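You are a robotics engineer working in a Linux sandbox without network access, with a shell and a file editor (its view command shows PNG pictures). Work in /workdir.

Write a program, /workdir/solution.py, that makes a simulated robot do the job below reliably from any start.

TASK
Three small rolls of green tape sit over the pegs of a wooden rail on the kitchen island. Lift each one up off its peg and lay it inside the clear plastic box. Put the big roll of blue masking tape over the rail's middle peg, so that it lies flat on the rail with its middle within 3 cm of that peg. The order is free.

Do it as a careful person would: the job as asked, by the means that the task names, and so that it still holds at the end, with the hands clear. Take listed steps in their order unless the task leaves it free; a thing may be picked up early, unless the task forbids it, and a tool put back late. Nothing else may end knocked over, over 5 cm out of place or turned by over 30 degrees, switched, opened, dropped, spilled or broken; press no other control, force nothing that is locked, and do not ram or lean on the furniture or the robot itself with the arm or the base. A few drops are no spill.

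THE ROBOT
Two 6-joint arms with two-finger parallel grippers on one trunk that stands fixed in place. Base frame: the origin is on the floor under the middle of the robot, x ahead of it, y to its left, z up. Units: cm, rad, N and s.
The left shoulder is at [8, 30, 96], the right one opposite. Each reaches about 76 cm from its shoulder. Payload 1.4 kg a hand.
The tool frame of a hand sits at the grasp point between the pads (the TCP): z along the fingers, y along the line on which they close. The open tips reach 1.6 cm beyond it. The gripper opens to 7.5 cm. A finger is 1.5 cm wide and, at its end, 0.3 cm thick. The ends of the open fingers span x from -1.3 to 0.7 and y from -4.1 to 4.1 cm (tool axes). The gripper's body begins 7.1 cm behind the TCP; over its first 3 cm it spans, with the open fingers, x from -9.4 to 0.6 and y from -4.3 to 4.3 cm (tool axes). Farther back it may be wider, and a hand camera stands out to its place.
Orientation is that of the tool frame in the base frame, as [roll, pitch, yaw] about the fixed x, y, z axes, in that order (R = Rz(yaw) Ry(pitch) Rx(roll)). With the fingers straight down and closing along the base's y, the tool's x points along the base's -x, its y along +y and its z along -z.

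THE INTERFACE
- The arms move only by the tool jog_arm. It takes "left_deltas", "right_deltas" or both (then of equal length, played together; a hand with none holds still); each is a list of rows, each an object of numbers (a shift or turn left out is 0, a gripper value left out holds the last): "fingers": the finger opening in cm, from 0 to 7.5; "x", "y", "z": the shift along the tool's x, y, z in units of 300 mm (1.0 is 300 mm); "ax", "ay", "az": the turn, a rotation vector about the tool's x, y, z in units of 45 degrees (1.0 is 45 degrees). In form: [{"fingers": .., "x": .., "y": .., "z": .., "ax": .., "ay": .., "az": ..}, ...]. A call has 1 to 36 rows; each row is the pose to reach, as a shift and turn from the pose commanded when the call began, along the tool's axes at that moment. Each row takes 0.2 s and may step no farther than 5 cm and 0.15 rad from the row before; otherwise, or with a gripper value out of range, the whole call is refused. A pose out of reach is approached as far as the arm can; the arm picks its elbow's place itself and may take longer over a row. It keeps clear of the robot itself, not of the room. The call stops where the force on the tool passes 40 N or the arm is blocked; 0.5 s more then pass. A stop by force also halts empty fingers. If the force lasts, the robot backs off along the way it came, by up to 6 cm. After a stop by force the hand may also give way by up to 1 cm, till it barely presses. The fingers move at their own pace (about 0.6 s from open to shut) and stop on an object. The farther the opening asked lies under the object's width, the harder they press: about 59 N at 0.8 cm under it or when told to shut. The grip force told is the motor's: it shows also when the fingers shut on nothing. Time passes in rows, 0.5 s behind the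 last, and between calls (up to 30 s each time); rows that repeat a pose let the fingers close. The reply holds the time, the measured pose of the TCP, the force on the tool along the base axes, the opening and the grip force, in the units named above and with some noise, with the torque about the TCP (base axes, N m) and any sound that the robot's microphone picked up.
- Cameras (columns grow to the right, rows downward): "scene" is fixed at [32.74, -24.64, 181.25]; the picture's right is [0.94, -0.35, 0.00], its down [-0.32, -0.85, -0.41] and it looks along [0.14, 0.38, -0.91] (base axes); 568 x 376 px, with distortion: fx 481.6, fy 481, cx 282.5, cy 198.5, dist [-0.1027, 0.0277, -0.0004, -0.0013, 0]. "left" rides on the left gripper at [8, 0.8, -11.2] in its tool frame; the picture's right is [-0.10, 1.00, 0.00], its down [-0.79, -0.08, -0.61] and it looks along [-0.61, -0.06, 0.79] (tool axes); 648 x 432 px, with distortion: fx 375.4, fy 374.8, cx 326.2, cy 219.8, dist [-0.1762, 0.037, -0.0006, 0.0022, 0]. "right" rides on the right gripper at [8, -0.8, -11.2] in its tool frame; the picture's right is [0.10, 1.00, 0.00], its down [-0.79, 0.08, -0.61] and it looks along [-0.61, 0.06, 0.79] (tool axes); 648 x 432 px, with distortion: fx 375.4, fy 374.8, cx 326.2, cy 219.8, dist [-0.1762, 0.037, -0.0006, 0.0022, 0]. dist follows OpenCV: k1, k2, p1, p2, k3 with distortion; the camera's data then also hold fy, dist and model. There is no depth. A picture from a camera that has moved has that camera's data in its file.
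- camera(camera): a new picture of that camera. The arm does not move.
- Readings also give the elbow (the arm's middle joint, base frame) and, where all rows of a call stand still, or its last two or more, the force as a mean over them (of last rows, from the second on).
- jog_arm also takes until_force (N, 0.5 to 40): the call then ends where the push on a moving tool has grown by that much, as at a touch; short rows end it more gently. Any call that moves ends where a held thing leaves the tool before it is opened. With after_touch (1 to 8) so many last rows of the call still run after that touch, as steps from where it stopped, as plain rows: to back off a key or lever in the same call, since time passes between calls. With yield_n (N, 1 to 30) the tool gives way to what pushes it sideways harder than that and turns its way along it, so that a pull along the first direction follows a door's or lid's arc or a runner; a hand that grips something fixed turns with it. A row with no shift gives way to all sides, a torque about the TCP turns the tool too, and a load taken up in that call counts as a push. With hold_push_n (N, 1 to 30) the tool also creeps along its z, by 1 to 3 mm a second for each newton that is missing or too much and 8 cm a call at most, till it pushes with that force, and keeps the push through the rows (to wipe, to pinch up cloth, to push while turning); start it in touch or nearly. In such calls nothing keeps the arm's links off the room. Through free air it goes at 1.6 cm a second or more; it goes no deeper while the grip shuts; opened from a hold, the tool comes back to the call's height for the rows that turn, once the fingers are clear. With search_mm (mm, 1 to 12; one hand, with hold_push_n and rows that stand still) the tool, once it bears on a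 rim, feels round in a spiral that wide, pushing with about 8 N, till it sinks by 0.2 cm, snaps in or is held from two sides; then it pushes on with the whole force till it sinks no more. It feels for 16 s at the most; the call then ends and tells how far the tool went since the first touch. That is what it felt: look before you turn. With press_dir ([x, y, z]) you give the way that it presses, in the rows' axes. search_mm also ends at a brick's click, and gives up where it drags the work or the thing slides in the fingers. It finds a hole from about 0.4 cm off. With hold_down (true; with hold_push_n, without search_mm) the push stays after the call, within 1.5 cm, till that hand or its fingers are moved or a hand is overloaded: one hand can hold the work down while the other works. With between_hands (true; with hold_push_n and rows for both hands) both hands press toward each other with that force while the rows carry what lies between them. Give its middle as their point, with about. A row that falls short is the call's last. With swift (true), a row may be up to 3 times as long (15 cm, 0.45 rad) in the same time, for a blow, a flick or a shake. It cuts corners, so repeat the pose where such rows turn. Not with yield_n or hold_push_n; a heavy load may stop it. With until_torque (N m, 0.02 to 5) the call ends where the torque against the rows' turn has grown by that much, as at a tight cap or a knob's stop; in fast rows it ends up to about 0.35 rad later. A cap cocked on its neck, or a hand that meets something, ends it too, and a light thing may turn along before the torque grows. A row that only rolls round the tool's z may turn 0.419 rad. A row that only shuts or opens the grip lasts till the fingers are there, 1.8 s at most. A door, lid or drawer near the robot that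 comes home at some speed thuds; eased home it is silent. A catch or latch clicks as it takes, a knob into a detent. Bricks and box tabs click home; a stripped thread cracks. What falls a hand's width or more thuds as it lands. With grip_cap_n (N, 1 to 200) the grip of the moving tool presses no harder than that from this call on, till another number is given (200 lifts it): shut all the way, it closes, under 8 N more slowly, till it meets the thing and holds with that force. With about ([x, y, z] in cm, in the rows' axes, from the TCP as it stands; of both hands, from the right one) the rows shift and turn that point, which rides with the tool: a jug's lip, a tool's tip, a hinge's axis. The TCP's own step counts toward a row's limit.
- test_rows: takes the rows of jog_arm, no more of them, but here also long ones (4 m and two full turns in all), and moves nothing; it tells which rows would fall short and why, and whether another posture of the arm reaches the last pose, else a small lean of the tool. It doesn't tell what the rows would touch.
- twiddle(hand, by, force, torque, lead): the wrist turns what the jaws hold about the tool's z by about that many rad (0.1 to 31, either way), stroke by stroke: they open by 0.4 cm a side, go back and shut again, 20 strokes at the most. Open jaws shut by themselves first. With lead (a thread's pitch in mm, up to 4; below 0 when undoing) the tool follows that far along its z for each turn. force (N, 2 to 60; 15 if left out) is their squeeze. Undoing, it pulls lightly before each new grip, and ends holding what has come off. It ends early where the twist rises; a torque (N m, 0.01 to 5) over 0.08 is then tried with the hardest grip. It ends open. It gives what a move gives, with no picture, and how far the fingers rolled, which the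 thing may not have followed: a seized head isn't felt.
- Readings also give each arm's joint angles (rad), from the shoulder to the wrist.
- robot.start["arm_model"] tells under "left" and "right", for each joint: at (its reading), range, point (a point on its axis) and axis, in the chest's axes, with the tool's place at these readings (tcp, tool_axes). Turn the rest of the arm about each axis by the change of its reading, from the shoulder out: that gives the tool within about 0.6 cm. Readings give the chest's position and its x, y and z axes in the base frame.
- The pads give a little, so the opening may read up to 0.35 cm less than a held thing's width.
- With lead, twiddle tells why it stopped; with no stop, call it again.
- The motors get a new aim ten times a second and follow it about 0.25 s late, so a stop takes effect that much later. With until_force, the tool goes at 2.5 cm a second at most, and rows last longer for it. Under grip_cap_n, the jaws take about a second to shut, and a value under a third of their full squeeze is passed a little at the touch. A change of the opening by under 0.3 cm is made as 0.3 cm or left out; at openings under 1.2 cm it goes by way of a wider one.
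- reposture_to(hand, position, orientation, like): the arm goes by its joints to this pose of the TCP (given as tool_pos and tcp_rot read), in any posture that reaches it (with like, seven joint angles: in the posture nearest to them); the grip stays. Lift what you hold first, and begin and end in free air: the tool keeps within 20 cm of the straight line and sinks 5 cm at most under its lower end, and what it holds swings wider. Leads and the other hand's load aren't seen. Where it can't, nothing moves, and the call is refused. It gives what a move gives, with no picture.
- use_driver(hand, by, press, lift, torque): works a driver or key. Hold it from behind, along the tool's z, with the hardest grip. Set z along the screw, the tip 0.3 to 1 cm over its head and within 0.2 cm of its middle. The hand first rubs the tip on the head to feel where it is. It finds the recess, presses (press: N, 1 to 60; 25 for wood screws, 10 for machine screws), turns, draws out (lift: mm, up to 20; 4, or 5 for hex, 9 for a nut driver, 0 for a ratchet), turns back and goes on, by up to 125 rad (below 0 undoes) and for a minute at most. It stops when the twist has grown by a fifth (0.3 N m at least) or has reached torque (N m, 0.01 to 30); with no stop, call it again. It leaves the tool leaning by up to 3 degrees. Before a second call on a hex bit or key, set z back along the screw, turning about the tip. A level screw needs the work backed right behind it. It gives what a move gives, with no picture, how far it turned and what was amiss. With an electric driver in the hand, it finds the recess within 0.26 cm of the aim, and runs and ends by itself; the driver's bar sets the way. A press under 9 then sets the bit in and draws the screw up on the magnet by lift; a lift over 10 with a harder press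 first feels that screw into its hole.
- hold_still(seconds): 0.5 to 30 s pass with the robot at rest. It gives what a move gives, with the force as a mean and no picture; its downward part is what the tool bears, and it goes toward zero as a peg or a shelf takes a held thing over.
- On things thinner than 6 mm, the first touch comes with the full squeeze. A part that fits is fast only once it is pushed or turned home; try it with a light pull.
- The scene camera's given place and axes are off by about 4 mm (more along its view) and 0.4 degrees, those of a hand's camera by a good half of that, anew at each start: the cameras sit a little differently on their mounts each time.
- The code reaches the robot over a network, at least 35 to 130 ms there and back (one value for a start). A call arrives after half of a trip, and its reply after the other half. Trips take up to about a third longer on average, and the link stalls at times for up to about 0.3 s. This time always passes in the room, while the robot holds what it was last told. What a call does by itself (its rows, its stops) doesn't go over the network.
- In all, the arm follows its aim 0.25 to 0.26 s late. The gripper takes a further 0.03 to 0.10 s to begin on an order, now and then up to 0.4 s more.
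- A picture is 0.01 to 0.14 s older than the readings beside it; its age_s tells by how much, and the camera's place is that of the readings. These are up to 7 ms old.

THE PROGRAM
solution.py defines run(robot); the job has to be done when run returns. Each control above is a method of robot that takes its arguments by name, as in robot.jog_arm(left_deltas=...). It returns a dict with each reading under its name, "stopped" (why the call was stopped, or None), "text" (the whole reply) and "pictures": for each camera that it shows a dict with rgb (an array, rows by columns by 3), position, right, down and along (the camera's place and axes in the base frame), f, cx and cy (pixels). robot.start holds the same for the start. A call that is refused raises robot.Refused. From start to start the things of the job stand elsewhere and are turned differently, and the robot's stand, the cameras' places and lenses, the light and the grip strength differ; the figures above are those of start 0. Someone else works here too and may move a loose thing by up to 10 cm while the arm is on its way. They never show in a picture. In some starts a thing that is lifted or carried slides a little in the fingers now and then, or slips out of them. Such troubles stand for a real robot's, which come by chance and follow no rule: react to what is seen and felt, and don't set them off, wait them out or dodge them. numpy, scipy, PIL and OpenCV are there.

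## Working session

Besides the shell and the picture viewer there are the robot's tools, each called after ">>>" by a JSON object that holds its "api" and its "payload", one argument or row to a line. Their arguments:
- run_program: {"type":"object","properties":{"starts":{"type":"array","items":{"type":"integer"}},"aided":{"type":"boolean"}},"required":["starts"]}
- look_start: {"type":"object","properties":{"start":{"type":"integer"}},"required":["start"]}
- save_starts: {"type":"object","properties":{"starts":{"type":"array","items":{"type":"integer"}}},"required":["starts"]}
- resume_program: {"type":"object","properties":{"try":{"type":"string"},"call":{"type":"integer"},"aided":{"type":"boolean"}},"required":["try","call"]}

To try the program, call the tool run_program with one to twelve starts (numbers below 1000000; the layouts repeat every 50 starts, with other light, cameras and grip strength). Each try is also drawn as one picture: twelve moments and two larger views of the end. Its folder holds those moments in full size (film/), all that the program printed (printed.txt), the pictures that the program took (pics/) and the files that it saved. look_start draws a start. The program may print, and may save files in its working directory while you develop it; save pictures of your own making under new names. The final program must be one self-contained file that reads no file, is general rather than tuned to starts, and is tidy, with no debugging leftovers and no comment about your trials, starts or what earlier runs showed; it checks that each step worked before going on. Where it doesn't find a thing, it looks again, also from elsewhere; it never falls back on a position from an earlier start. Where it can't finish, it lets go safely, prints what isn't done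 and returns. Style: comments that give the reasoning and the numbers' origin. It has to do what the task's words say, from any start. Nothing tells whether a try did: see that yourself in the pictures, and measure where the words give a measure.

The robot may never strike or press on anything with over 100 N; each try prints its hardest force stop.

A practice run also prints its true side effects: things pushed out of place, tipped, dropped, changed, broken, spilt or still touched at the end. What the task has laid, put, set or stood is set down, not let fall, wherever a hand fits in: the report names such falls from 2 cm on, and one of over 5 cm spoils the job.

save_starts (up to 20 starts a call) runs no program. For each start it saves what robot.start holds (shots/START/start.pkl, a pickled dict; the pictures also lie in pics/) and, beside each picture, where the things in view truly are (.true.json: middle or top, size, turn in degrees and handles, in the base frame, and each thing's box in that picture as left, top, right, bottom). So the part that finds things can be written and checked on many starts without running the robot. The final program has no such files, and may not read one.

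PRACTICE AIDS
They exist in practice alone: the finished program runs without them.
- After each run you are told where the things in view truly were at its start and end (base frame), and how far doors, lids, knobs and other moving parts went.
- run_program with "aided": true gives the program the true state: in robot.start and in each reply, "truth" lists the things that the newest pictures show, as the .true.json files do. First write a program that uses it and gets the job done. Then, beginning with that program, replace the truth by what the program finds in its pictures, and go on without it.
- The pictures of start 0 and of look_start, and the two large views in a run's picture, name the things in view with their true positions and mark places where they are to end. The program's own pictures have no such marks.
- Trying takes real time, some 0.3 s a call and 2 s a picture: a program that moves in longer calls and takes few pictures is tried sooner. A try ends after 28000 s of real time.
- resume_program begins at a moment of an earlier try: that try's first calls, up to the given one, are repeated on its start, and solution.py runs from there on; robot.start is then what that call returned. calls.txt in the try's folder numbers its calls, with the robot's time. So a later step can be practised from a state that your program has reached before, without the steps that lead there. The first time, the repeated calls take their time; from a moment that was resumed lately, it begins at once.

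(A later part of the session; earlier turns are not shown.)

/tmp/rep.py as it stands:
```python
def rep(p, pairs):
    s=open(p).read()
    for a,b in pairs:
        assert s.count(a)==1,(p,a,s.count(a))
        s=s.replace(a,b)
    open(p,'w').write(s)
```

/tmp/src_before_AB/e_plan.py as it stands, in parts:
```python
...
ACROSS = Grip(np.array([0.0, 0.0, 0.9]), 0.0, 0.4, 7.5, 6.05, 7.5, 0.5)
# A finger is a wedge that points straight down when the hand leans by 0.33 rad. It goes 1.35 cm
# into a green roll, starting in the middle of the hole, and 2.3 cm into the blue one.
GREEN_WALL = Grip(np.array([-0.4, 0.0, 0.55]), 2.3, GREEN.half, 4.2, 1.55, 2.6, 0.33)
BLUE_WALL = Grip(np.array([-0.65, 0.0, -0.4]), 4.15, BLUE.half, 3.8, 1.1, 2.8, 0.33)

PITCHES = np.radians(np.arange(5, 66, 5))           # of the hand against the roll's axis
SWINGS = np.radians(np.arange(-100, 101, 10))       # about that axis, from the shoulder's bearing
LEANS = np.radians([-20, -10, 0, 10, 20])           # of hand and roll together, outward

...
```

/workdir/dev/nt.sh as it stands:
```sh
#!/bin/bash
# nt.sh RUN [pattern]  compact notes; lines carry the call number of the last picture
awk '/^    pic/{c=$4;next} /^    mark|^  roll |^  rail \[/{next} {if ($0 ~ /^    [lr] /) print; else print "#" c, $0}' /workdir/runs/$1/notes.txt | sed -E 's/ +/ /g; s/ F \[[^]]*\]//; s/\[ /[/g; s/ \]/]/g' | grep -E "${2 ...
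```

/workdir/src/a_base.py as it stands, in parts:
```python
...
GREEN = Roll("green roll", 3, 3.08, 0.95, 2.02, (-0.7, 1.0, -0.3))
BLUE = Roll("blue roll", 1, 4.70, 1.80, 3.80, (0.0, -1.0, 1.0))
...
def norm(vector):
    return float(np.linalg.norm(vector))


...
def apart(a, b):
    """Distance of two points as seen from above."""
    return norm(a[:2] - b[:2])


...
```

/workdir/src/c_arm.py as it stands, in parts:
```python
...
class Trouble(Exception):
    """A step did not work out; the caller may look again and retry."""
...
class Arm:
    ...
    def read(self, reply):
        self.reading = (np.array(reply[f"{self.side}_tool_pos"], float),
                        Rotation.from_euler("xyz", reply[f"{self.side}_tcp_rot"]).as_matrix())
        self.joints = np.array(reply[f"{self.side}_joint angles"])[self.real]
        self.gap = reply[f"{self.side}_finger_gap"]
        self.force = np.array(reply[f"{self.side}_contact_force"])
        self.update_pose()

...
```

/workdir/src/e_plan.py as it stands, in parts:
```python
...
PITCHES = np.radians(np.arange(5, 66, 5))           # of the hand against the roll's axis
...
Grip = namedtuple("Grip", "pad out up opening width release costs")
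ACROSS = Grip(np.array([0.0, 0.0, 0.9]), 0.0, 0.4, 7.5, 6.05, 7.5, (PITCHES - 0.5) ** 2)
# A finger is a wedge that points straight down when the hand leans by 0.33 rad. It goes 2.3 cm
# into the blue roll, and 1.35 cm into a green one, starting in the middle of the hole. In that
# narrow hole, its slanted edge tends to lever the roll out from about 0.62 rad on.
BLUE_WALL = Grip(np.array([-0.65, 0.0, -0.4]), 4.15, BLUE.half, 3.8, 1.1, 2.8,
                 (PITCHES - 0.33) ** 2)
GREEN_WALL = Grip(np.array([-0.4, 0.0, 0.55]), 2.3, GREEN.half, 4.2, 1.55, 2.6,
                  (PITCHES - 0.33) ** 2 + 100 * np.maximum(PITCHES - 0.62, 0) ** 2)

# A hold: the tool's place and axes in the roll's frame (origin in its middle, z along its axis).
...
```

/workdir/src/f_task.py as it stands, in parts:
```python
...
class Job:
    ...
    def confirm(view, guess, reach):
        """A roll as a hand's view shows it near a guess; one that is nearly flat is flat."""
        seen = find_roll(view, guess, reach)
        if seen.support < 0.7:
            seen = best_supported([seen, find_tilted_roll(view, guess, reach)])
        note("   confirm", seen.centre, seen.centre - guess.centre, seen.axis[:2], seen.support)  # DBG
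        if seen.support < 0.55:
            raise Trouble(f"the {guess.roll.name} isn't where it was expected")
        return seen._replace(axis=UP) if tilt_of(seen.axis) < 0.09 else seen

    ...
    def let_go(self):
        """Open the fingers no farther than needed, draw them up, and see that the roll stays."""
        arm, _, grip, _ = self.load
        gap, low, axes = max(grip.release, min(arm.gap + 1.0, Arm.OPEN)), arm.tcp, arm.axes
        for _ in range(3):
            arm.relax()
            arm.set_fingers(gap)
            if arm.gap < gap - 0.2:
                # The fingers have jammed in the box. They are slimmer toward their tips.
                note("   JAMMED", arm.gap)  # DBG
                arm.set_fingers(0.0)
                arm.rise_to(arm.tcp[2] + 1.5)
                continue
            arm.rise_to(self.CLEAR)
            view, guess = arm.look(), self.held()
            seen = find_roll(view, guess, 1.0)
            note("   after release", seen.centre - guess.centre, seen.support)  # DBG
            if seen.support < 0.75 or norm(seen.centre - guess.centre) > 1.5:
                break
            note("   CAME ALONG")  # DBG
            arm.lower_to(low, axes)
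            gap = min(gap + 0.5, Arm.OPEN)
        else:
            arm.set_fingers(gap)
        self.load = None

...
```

```bash
cd /workdir; cat > dev/anom.py <<'EOF'
import sys,glob,re,numpy as np
def vec(s): return np.array([float(x) for x in s.split()])
for d in sorted(glob.glob(f'/workdir/runs/{sys.argv[1]}_*')):
    o=[];seq=[];call=0
    for l in open(d+'/notes.txt'):
        s=l.strip(); V=[vec(x) for x in re.findall(r'\[([-\d. e]*)\]',l)]
        if s.startswith('pic'): call=int(s.split()[-1])
        if s.startswith('TAKE'):
            seq.append('%s%s%d:%.1f'%(s[5],'B' if 'blue' in s else 'w' if abs(V[1][1])>1 else 'a',float(re.search(r'pitch ([\d.]+)',s).group(1)),float(re.search(r'cost ([\d.]+)',s).group(1))))
        if s.startswith('TROUBLE'): seq.append('T(%s)#%d'%(s[8:][-22:],call))
        bad=(s.startswith('grasp miss') and np.linalg.norm(V[0])>.5) or (s.startswith('lay miss') and (V[0][2]>.5 or np.linalg.norm(V[0][:2])>1.1)) or (s.startswith('hold') and (np.linalg.norm(V[0])>.9 or np.linalg.norm(V[1])>.2 or float(s.split()[-3])<.7)) or (s.startswith('confirm') and (np.linalg.norm(V[1])>.8 or float(s.split()[-1])<.7)) or (s.startswith('learn') and float(s.split()[1])>3.2) or (s.startswith('box seen') and (float(s.split()[-1])<.6 or np.linalg.norm(V[0])>1)) or any(k in s for k in('JAMMED','CAME','MISSING','box from')) or (s.startswith('after release') and float(s.split()[-1])>.55) or (s.startswith('!!') and 'held thing left' not in s)
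        if bad: o.append('#%d %s'%(call,re.sub(' +',' ',s)[:110]))
    print(d.split('/')[-1],*seq)
    for x in o[:14]: print('      ',x)
EOF
python3 dev/anom.py 030
```

```text
030_start102 la50:2.7 lw20:1.6 T(o reach than it seemed)#96 la60:4.4 lw20:2.6 la60:2.2 lw30:0.5 lB55:1.0
       #270 hold [-0.01 0.39 -0.01] [ 0.02 -0.01] 0.67 gap 1.36
030_start106 rB55:2.1 la60:4.9 lw25:4.2 la55:5.5 rw35:1.9 la60:1.6 lw35:0.6 rB50:2.4 lB55:0.9
       #26 hold [-0.03 0.64 0.13] [-0.01 -0.01] 0.64 gap 1.25
       #326 hold [0.06 0.22 0. ] [-0.01 0.02] 0.64 gap 1.25
       #329 hold [0.55 0.12 0.12] [-0.08 0.05] 0.65 gap 1.25
030_start109 la55:2.4 rw30:1.0 T( where it was expected)#50 ra45:1.7 rw25:0.8 ra60:3.8 rw25:1.6 la60:1.7 rw30:0.4 lB50:1.3
       #50 confirm [50.42 -2.93 89.82] [0. 0. 0.] [0. 0.] 0.00
030_start118 la50:2.9 lw25:2.4 ra60:3.0 rw25:0.8 ra60:2.0 rw35:0.1 lB50:0.4 T(ped out of the fingers)#253 lB50:0.5 T(ped out of the fingers)#270 lB25:0.7 lB50:0.4 T(ped out of the fingers)#319 lB50:0.5
       #19 hold [ 0.02 -0.08 0.18] [ 0.06 -0.02] 0.66 gap 6.00
       #203 confirm [ 63.96 -21.5 89.8 ] [5.17 4.26 0.03] [0. 0.] 1.00
030_start120 la45:1.4 lw25:0.9 la45:2.8 lw35:2.1 la50:1.2 lw35:0.2 lB45:0.2
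       #157 after release [13.78 7.23 -5.27] 0.89
030_start126 la50:3.4 rw40:1.3 ra50:3.9 rw20:0.5 ra50:2.3 rw30:0.1 rB50:0.4
       #62 box seen [ 0.55 0.75 -0.68] -0.20 0.64
       #133 box seen [0.08 0.41 0.24] -3.78 0.49
       #202 box seen [ 0.69 1.35 -0.58] -0.67 0.61
       #205 box seen [ 0.11 0.29 -0.13] -0.13 0.57
030_start129 la45:2.5 lw25:2.1 la50:3.0 rw40:1.5 ra60:2.4 lw35:0.6 lB50:0.4
       #90 hold [ 0.2 -0.09 0.02] [0.06 0.01] 0.64 gap 6.05
       #130 hold [ 0.59 -0.14 -0.71] [-0.28 0.05] 0.94 gap 1.37
030_start139 la45:3.2 rw40:1.5 ra55:2.9 rw20:0.3 la50:2.5 lw30:1.8 lB50:0.4
       #23 lay miss [ 1.12 0.03 -0.15] lag [ 0.93 -0.54 1.71]
       #204 box seen [0.02 0.13 0.17] -1.24 0.56
       #239 hold [ 0. -0.32 0.09] [-0.01 -0.01] 0.69 gap 1.18
       #243 hold [ 0.14 -0.25 0.08] [-0.02 -0.02] 0.69 gap 1.18
030_start145 ra55:1.4 rw35:0.4 la60:2.2 rw25:0.5 ra55:1.1 rw35:0.1 rB55:0.9
       #249 hold [0.03 0.62 0.3 ] [-0.06 -0.02] 0.69 gap 1.30
030_start147 la50:3.4 lw25:2.8 ra50:2.8 rw25:0.6 ra40:0.6 rw35:0.2 rB50:0.5
       #63 lay miss [ 0.48 -0.11 0.66] lag [ 0.51 -0.58 2.8 ]
       #250 hold [ 0.8 0.2 -0.34] [-0.11 0. ] 0.69 gap 1.20
       #254 hold [ 0.48 0.28 -0.3 ] [-0.1 -0.01] 0.63 gap 1.20
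       #254 lay miss [0.18 0.05 0.53] lag [0.49 0.52 3.08]
```

```bash
cd /workdir && dev/nt.sh 030_start118 | awk '/^#2[23][0-9] TRUTH/{p=1} p' | grep -vE 'learn|boxes' | cut -c1-200 | sed -E 's/; the commanded.*//' | head -90
```

```text
#239 TRUTH insu [48.4, -6.8, 90.1] y-41 t0 | insu [48.7, -10.3, 92.0] y-121 t0 | insu [48.8, -14.0, 90.1] y-108 t0 | mask [45.4, 10.1, 90.6] y-115 t0 | dowe [62.0, 1.5, 90.7] y-90 t0 | food [48.4, -10
 l 36 at [39.93 12.41 102.27] lag [-0.06 0.07 0.26] gap 7.49 
#242 confirm [45.96 9.19 90.68] [-0.05 -0.02 0.03] [0. -0.] 1.00
#242 TAKE left blue roll [46.01 9.21 90.65] cost 0.43 hold [-0.11 -4.15 1.04] pitch 50.00 az -27.47 goal [61.8 0.6 92.6]
 l 35 at [43.94 5.65 100.48] lag [-0. 0.09 0.33] gap 3.74 
 l 12 at [43.93 5.59 95.36] lag [0.03 0.09 0.47] gap 3.74 
#246 confirm [45.96 9.2 90.73] [0.01 0.01 0.05] [0. 0.] 1.00
 l 6 at [43.99 5.59 93.11] lag [0.07 0.1 0.48] gap 3.74 
 l 5 at [44.02 5.49 91.78] lag [0.15 0.01 0.49] gap 3.74 
#246 grasp miss [0.1 -0.04 0.01]
 l 7 at [44.03 5.48 91.63] lag [0.16 -0. 0.34] gap 1.27 
#246 !! stopped in row 13 (left hand): the held thing left the tool
 l 18 at [43.82 5.66 96.66] lag [-0.09 0.2 -3.05] gap 0.00 stopped in row 13 (left hand): the held thing left the tool
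 l 8 at [43.67 5.71 99.58] lag [0.01 -0.02 -0.48] gap 0.00 
#253 TROUBLE the roll has slipped out of the fingers
 l 32 at [23.99 45.94 103.89] lag [-0. -0.07 -0.12] gap 7.46 
#255 TRUTH insu [48.4, -6.8, 90.1] y-41 t0 | insu [48.7, -10.3, 92.0] y-121 t0 | insu [48.8, -14.0, 90.1] y-108 t0 | mask [45.0, 9.5, 90.6] y-126 t0 | dowe [62.0, 1.5, 90.7] y-90 t0 | food [48.4, -10.
 l 36 at [38.77 9.77 102.12] lag [-0.13 0.14 0.12] gap 7.46 
 l 1 at [38.76 9.76 102.13] lag [-0.14 0.13 0.13] gap 7.46 
#259 confirm [45.62 8.65 90.63] [0.01 0. -0.02] [-0. 0.] 1.00
#259 TAKE left blue roll [45.61 8.64 90.65] cost 0.45 hold [-0.11 -4.15 1.04] pitch 50.00 az -28.34 goal [61.8 0.6 92.6]
 l 36 at [43.51 5.08 100.51] lag [-0.04 0.03 0.35] gap 3.96 
 l 12 at [43.56 4.98 95.23] lag [-0. -0.04 0.42] gap 3.96 
#263 confirm [45.59 8.62 90.7] [-0.03 -0.03 0.07] [-0. -0.] 1.00
 l 6 at [43.54 5. 93.13] lag [0.04 -0.08 0.55] gap 3.96 
 l 5 at [43.54 4.97 91.74] lag [0.06 -0.13 0.54] gap 3.96 
#263 grasp miss [0.04 -0.04 -0.01]
 l 7 at [43.55 5.03 91.57] lag [0.07 -0.07 0.37] gap 1.18 
#263 !! stopped in row 16 (left hand): the held thing left the tool
 l 18 at [43.46 5.19 98.15] lag [-0.05 0.11 -1.51] gap 0.00 stopped in row 16 (left hand): the held thing left the tool
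 l 5 at [43.38 5.25 99.77] lag [0. -0.01 -0.31] gap 0.00 
#270 TROUBLE the roll has slipped out of the fingers
 l 33 at [24.02 45.99 103.9] lag [0.02 -0.02 -0.1] gap 7.49 
#272 TRUTH insu [48.4, -6.8, 90.1] y-41 t0 | insu [48.7, -10.3, 92.0] y-121 t0 | insu [48.8, -14.0, 90.1] y-108 t0 | mask [45.2, 7.7, 90.6] y-133 t0 | dowe [62.0, 1.5, 90.7] y-90 t0 | food [48.4, -10.
 l 36 at [41.24 12.22 102.92] lag [-0.11 0.08 0.46] gap 7.49 
 l 2 at [41.28 12.24 102.19] lag [-0.15 0.14 0.19] gap 7.49 
#276 confirm [45.76 6.86 90.62] [-0.01 -0.02 -0.03] [-0. -0.] 1.00
#276 TAKE left blue roll [45.77 6.88 90.65] cost 0.73 hold [-0.42 4.15 1.16] pitch 25.00 az -30.18 goal [52. 18. 88.85]
 l 23 at [47.41 10.65 100.82] lag [-0.07 -0.01 0.55] gap 3.70 
 l 13 at [47.55 10.59 95.34] lag [-0. -0.09 0.61] gap 3.70 
#280 confirm [45.78 6.91 90.66] [0.02 0.05 0.04] [-0. 0.] 1.00
 l 6 at [47.5 10.62 93.22] lag [-0.01 -0.18 0.5] gap 3.70 
 l 5 at [47.49 10.82 91.77] lag [-0.03 -0.08 0.45] gap 3.70 
#280 grasp miss [-0.07 0.09 -0.05]
 l 7 at [47.57 10.83 91.57] lag [0.05 -0.07 0.25] gap 1.03 
 l 18 at [47.28 10.93 99.45] lag [-0.27 0.04 -0.34] gap 1.03 
#286 hold [0.59 0.17 0.11] [-0.05 0.04] 0.72 gap 1.03
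#286 LAY [52. 18. 88.85] cost 0.71 tilt 0.00 az -14.63
 l 22 at [52.37 22.31 100.43] lag [-0.28 0.18 0.16] gap 1.01 
#289 hold [0.32 0.27 0.33] [-0.04 0.03] 0.72 gap 1.01
 l 3 at [52.59 22.17 100.02] lag [-0.32 0.23 -0.08] gap 1.01 
 l 6 at [52.84 22.08 97.27] lag [-0.12 0.19 -0.83] gap 1.01 
 l 6 at [52.54 22.16 95.29] lag [-0.21 0.23 -0.82] gap 1.01 
 l 6 at [52.61 22.14 93.47] lag [-0.23 0.24 -0.65] gap 1.01 
 l 6 at [52.76 22.07 92.42] lag [-0.1 0.19 0.24] gap 1.01 
 l 4 at [52.65 22.11 91.61] lag [-0.1 0.18 0.35] gap 1.01 
#289 lay miss [0.01 -0.01 -0.2] lag [-0.1 0.18 0.35]
 l 5 at [52.64 22.04 91.61] lag [-0.1 0.11 0.35] gap 2.83 
 l 17 at [52.68 22.04 99.13] lag [-0.09 0.11 -0.01] gap 2.83 
#299 after release [0. 0. 0.] 0.00
 l 36 at [23.96 45.37 106.9] lag [0.27 0.08 0.19] gap 7.49 
 l 8 at [24.04 45.98 104.18] lag [0.05 -0.02 0.17] gap 7.49 
#302 TRUTH insu [48.4, -6.8, 90.1] y-41 t0 | insu [48.7, -10.3, 92.0] y-121 t0 | insu [48.8, -14.0, 90.1] y-108 t0 | mask [51.5, 18.8, 90.6] y-114 t0 | dowe [62.0, 1.5, 90.7] y-90 t0 | food [48.4, -10
 l 36 at [45.1 19.77 104.15] lag [-0.06 0.14 0.36] gap 7.49 
 l 5 at [45.49 19.69 102.43] lag [0. 0.15 0.42] gap 7.49 
#306 confirm [52.09 17.82 90.63] [0.04 0.02 -0.02] [0. 0.] 1.00
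#306 TAKE left blue roll [52.05 17.8 90.65] cost 0.44 hold [-0.11 -4.15 1.04] pitch 50.00 az -14.85 goal [61.8 0.6 92.6]
 l 36 at [50.85 13.89 100.52] lag [-0.06 0.05 0.37] gap 3.67 
 l 1 at [50.85 13.9 100.54] lag [-0.06 0.06 0.39] gap 3.67 
 l 12 at [51.1 13.73 95.34] lag [0.12 -0.04 0.57] gap 3.67 
 l 2 at [50.9 13.87 94.91] lag [0.1 -0. 0.31] gap 3.67 
#312 confirm [52.06 17.81 90.71] [-0.03 -0.01 0.08] [0. 0.] 1.00
 l 6 at [50.93 13.82 92.92] lag [0.15 -0.01 0.55] gap 3.67 
 l 4 at [50.86 13.84 91.71] lag [0.13 0. 0.51] gap 3.67 
#312 grasp miss [-0.02 0.01 -0.04]
 l 7 at [50.88 13.82 91.7] lag [0.14 -0.01 0.5] gap 1.15 
 l 18 at [50.43 14.04 98.22] lag [-0.32 0.21 -1.43] gap 1.15 
#312 !! stopped in row 6 (left hand): the held thing left the tool
 l 6 at [50.22 14.14 101.15] lag [0.09 0.03 -0.44] gap 0.00 stopped in row 6 (left hand): the held thing left the tool
#319 TROUBLE the roll has slipped out of the fingers
 l 32 at [24. 45.93 104.08] lag [0. -0.07 0.08] gap 7.49 
#321 TRUTH insu [48.4, -6.8, 90.1] y-41 t0 | insu [48.7, -10.3, 92.0] y-121 t0 | insu [48.8, -14.0, 90.1] y-108 t0 | mask [51.7, 13.1, 90.6] y-170 t0 | dowe [62.0, 1.5, 90.7] y-90 t0 | food [48.4, -10
 l 36 at [44.66 14.37 106.04] lag [-0.29 0.05 0.12] gap 7.49 
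 l 11 at [45.33 12.31 102.53] lag [-0.13 0.05 0.52] gap 7.49 
#325 confirm [52.25 12.14 90.62] [-0. 0.01 -0.03] [-0. 0.] 1.00
#325 TAKE left blue roll [52.25 12.13 90.65] cost 0.47 hold [-0.11 -4.15 1.04] pitch 50.00 az -21.13 goal [62.1 0.6 92.6]
 l 36 at [50.46 8.51 102.64] lag [0. 0.1 0.72] gap 3.70 
 l 5 at [50.66 8.38 100.77] lag [0.01 0.07 0.61] gap 3.70 
 l 13 at [50.73 8.24 95.2] lag [0.09 0.01 0.66] gap 3.70 
#330 confirm [52.24 12.1 90.7] [-0.01 -0.03 0.07] [-0. -0.] 1.00
```

```bash
cd /workdir && python3 - <<'EOF'
import glob,re,numpy as np,collections
def vec(s): return np.array([float(x) for x in s.replace(',',' ').split()])
C=collections.defaultdict(list)
for f in sorted(glob.glob('runs/01[3-9]_*/notes.txt')+glob.glob('runs/02[39]_*/notes.txt')+glob.glob('runs/03*/notes.txt')):
    L=open(f).read().split('\n'); lay=[l for l in L if l.startswith('LAY') and '92.6' in l]; T=[l for l in L if 'TRUTH' in l]
    if not lay or not T: continue
    m=re.search(r'mask \[([^]]*)\]',T[-1]); r=re.search(r'dowe \[([^]]*)\]',T[-1])
    if m and r: d=vec(m.group(1))-vec(r.group(1)); C[float(re.search(r'tilt ([\d.]+)',lay[-1]).group(1))].append(round(float(np.hypot(*d[:2])),1))
for k,v in C.items(): print(k,sorted(v))
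EOF
```

```text
0.0 [0.0, 0.1, 0.1, 0.1, 0.2, 0.2, 0.2, 0.2, 0.2, 0.2, 0.3, 0.3, 0.3, 0.3, 0.3, 0.3, 0.4, 0.4, 0.4, 0.4, 0.4, 0.4, 0.4, 0.4, 0.4, 0.5, 0.5, 0.5, 0.5, 0.5, 0.5, 0.5, 0.6, 0.6, 0.6, 0.6, 0.6, 0.7, 0.7, 0.7, 0.7, 0.8, 0.8, 0.8, 0.8, 0.8, 0.8, 0.8, 0.9, 0.9, 0.9, 0.9, 1.0, 1.2, 1.5]
10.0 [0.4, 0.6, 0.6, 0.6, 0.9]
```

```bash
cd /workdir && python3 - <<'EOF'
exec(open('/tmp/rep.py').read())
rep('src/e_plan.py',[
('''# A finger is a wedge that points straight down when the hand leans by 0.33 rad. It goes 2.3 cm
# into the blue roll, and 1.35 cm into a green one, starting in the middle of the hole. In that
# narrow hole, its slanted edge tends to lever the roll out from about 0.62 rad on.
BLUE_WALL = Grip(np.array([-0.65, 0.0, -0.4]), 4.15, BLUE.half, 3.8, 1.1, 2.8,
                 (PITCHES - 0.33) ** 2)
GREEN_WALL = Grip(np.array([-0.4, 0.0, 0.55]), 2.3, GREEN.half, 4.2, 1.55, 2.6,
                  (PITCHES - 0.33) ** 2 + 100 * np.maximum(PITCHES - 0.62, 0) ** 2)
''','''# A finger is a wedge that points straight down when the hand leans by 0.33 rad. It goes 1.35 cm
# into a green roll, starting in the middle of the hole, and 2.3 cm into the blue one. With twice
# that lean its slanted edge tends to lever the roll out, most of all from the narrow hole.
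GREEN_WALL = Grip(np.array([-0.4, 0.0, 0.55]), 2.3, GREEN.half, 4.2, 1.55, 2.6,
                  (PITCHES - 0.33) ** 2 + 100 * np.maximum(PITCHES - 0.62, 0) ** 2)
BLUE_WALL = Grip(np.array([-0.65, 0.0, -0.4]), 4.15, BLUE.half, 3.8, 1.1, 2.8,
                 (PITCHES - 0.33) ** 2 + 30 * np.maximum(PITCHES - 0.7, 0) ** 2)
''')])
rep('src/f_task.py',[
('if seen.support < 0.75 or norm(seen.centre - guess.centre) > 1.5:','if seen.support < 0.6 or norm(seen.centre - guess.centre) > 1.5:'),
('''        if seen.support < 0.55:
            raise Trouble(f"the {guess''','''        if seen.support < 0.55 or apart(seen.centre, guess.centre) > reach + 1.0:
            raise Trouble(f"the {guess'''),
])
EOF
awk 'length>100 && !/# DBG$/' src/*.py; export OMP_NUM_THREADS=1; (timeout 570 python3 dev/t_job.py 0 6 2 9 18 45 46 3 4 5 7 8 > /tmp/p0.txt 2>&1 & timeout 570 python3 dev/t_job.py -2 9 18 45 46 3 4 5 7 8 > /tmp/p1.txt 2>&1; wait); cat /tmp/p0.txt /tmp/p1.txt
```

```text
6 Ila50/0:3.2 Blw25/20:2.6 Ila50/0:4.0 Blw35/10:3.3!2 Ila65/20:3.3 Blw35/10:0.5 Rlw40/10:0.9 26s
2 Ila50/0:2.7 Blw20/20:1.7 Ira65/20:3.1 Brw25/0:0.4 Ila60/10:1.6 Blw30/10:0.5 Rlw45/10:1.3 26s
9 Ila60/10:2.7 Brw30/10:1.2 Ila60/10:4.3 Brw30/10:2.0 Ira60/10:1.8 Brw35/0:0.4 Rlw50/10:2.0 28s
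18 Ila50/10:3.9 Blw25/20:2.9 Ira65/20:4.5 Brw30/0:0.8 Ila50/0:1.6 Blw35/10:0.7 Rlw45/10:1.4 44s
45 Ira50/0:1.3 Brw35/10:0.4 Ila60/10:2.1 Brw25/0:0.5 Ira55/10:1.0 Brw35/0:0.1 Rrw45/10:1.3 32s
46 Ila50/0:2.5 Blw30/0:0.5 Ila50/0:2.9 Blw30/0:0.9 Ila45/0:1.5 Blw35/0:0.1 Rlw45/0:0.5 32s
3 Ila50/0:1.5 Brw30/0:0.6 Ila55/10:2.5 Brw35/10:1.3 Ira45/0:1.0 Brw35/0:0.1 Rrw40/10:1.0 36s
4 Ila50/0:1.1 Blw30/0:0.4 Ila50/0:1.5 Blw30/0:0.8 Ila55/10:1.0 Blw30/0:0.1 Rlw40/10:0.9 28s
5 Ila40/0:1.2 Brw25/0:0.3 Ila45/0:1.7 Brw30/0:0.9 Ila45/0:0.7 Blw35/0:0.3 Rlw40/0:0.2 31s
7 Ila40/0:0.6 Brw15/0:0.2 Ira40/0:0.9 Brw20/0:0.6 Ira30/0:0.4 Brw25/0:0.1 Rrw40/0:0.1 30s
8 Ila45/0:1.1 Blw20/10:0.6 Ila45/0:1.3 Blw15/10:0.7 Ila45/0:0.6 Blw30/0:0.1 Rlw40/0:0.2 30s
9 Ila60/10:4.6 Brw30/10:1.1 Ila65/20:5.6 Brw30/10:1.3 Ira65/20:3.8 Brw35/0:0.3 Rlw45/20:3.2 31s
18 Ila50/10:5.7 Blw25/20:4.0!2 Ira65/20:5.7 Brw35/10:1.9 Ila65/20:3.9 Blw35/10:0.9 Rlw45/10:2.2 56s
45 Ira55/10:1.8 Brw30/0:0.4 Ira60/10:3.0 Brw35/10:0.8 Ila60/10:2.4 Brw30/0:0.1 Rrw50/10:2.1 23s
46 Ila50/0:3.1 Blw35/0:0.9 Ila50/0:3.7 Blw35/0:1.4 Ila50/0:2.0 Blw35/0:0.1 Rlw40/10:1.0 24s
3 Ila50/0:2.4 Brw30/0:0.6 Ila60/10:3.9 Brw30/0:1.7 Ira50/0:1.8 Brw35/0:0.1 Rrw45/10:1.3 39s
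4 Ila50/0:1.8 Blw30/0:0.5 Ila55/10:2.6 Blw35/0:1.3 Ila60/10:1.4 Blw35/0:0.1 Rlw45/10:1.2 27s
5 Ila45/0:2.1 Brw30/0:0.8 Ila50/0:2.5 Blw25/20:1.9 Ila50/0:1.1 Blw30/10:0.5 Rlw45/0:0.5 29s
7 Ila45/0:0.7 Brw20/0:0.2 Ira40/0:1.0 Brw25/0:0.6 Ira40/0:0.4 Brw25/0:0.1 Rrw40/0:0.2 28s
8 Ila50/0:1.5 Blw20/10:0.8 Ila45/0:1.9 Blw25/10:1.3 Ila45/0:0.7 Blw30/0:0.1 Rlw45/0:0.5 28s
```

```bash
cd /workdir && ls && wc -l src/*.py && cat build.sh && cat src/a_base.py
```

```text
build.sh
dev
out
pics
runs
shots
solution.py
src
start0
  121 src/a_base.py
  486 src/b_vision.py
  361 src/c_arm.py
  171 src/d_scene.py
  234 src/e_plan.py
  400 src/f_task.py
 1773 total
#!/bin/bash
# build.sh dbg|final
cd /workdir
python3 - "$1" <<'PY'
import sys,glob
s='\n\n\n'.join(open(f).read().strip('\n') for f in sorted(glob.glob('src/[a-z]_*.py')))+'\n'
if sys.argv[1]=='final': s=''.join(l for l in s.splitlines(True) if not l.rstrip().endswith('# DBG'))
else: s+=open('dev/dbg.py').read()
open('solution.py','w').write(s); compile(s,'solution.py','exec'); print(len(s.splitlines()),'lines')
PY
"""Move three green tape rolls from their pegs into the clear box, then ring the middle peg
with the blue roll.

The scene camera tells roughly where things are. Every grasp and every placing is then aimed
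with the hand's own camera, because the arm's readings are off by several degrees, while the
camera rides with the fingers.

Over the rail the hand has to lean far forward to reach, and round a roll the fingers are too
wide for the box. So each green roll is taken across its middle off the peg, set down on the
island, and taken again by its wall with a steep hand, which fits down to the box's floor.

Units: cm, N and s; angles in rad unless noted.
"""
from collections import namedtuple
from copy import copy
from itertools import permutations, product

import cv2
import numpy as np
from scipy.optimize import least_squares
from scipy.spatial.transform import Rotation

UP = np.array([0.0, 0.0, 1.0])

# Measured sizes of the island and of the things of the job.
TABLE = 88.85                       # height of the island's top
RAIL_TOP = TABLE + 3.75
RAIL_HALF = np.array([13.0, 3.0])   # half length and half width
PEG_PITCH = 8.0
PEG_TOP = RAIL_TOP + 2.7
BOX_RIM = TABLE + 5.85              # height of the middle of the rim's bead
BOX_FLOOR = TABLE + 0.35
BOX_HALF = np.array([8.1, 4.5])     # half length and half width over the rim
BOX_FLOOR_HALF = np.array([6.8, 3.25])
BOX_CORNER = 2.2                    # radius of the rim's corners
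# The box's rim and its tub from outside, each between two outlines (half sizes, corner, height).
BOX_PARTS = [[((8.08, 4.48), 2.4, BOX_RIM + 0.15), ((8.08, 4.48), 2.4, BOX_RIM - 0.2)],
             [((7.65, 4.05), 2.0, BOX_RIM - 0.2), ((7.05, 3.53), 1.7, TABLE + 0.2)]]

# What the arms can reach of the island, as a centre and a reach in x and y.
WORK_AREA = (np.array([58.0, 0.0, 0.0]), (30.0, 56.0))

# A kind of roll: how many there are, outer radius, half height, radius at which its colour ends
# inside, and the weights of red, green and blue that make its colour stand out from wood, grey
# and the pale blue floor.
Roll = namedtuple("Roll", "name number radius half bore weights")
GREEN = Roll("green roll", 3, 3.08, 0.95, 2.02, (-0.7, 1.0, -0.3))
BLUE = Roll("blue roll", 1, 4.70, 1.80, 3.80, (0.0, -1.0, 1.0))


# ---------------------------------------------------------------- geometry

def turn(vector):
    """Rotation matrix of a rotation vector."""
    return Rotation.from_rotvec(vector).as_matrix()


def turn_of(matrix):
    """Rotation vector of a rotation matrix."""
    return Rotation.from_matrix(matrix).as_rotvec()


def norm(vector):
    return float(np.linalg.norm(vector))


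def heading(angle):
    return np.stack([np.cos(angle), np.sin(angle), 0 * angle], -1)


def at_height(point, z):
    return np.array([point[0], point[1], z])


def apart(a, b):
    """Distance of two points as seen from above."""
    return norm(a[:2] - b[:2])


def tilt_of(axis):
    """Angle between a roll's axis and the vertical."""
    return float(np.arccos(min(1.0, abs(axis[2]))))


def tipping(axis):
    """The shortest rotation that takes the vertical to an axis."""
    return Rotation.align_vectors([axis], [UP])[0].as_matrix()


def hand_axes(azimuth, pitch):
    """Tool axes with a level closing line and the fingers leaning toward azimuth by pitch."""
    azimuth, pitch = np.broadcast_arrays(azimuth, pitch)
    z = np.sin(pitch)[..., None] * heading(azimuth) - np.cos(pitch)[..., None] * UP
    y = heading(azimuth + np.pi / 2)
    return np.stack([np.cross(y, z), y, z], -1)


def rounded_distance(xy, half, corner):
    """Signed distance from a rounded rectangle about the origin, negative inside."""
    d = np.abs(xy) - (half - corner)
    return np.linalg.norm(np.maximum(d, 0), axis=-1) + np.minimum(d.max(-1), 0) - corner


class Place(namedtuple("Place", "centre yaw")):
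    """Where the box or the rail stands; yaw is the direction of its length."""

    @property
    def axes(self):
        return turn(self.yaw * UP)

    def local(self, points):
        return ((points - self.centre) @ self.axes)[..., :2]

    def to_room(self, points):
        return self.centre + points @ self.axes.T

    def carry(self, point, before):
        """Where a point is that has ridden along from an earlier place to this one."""
        return self.centre + self.axes @ before.axes.T @ (point - before.centre)
```

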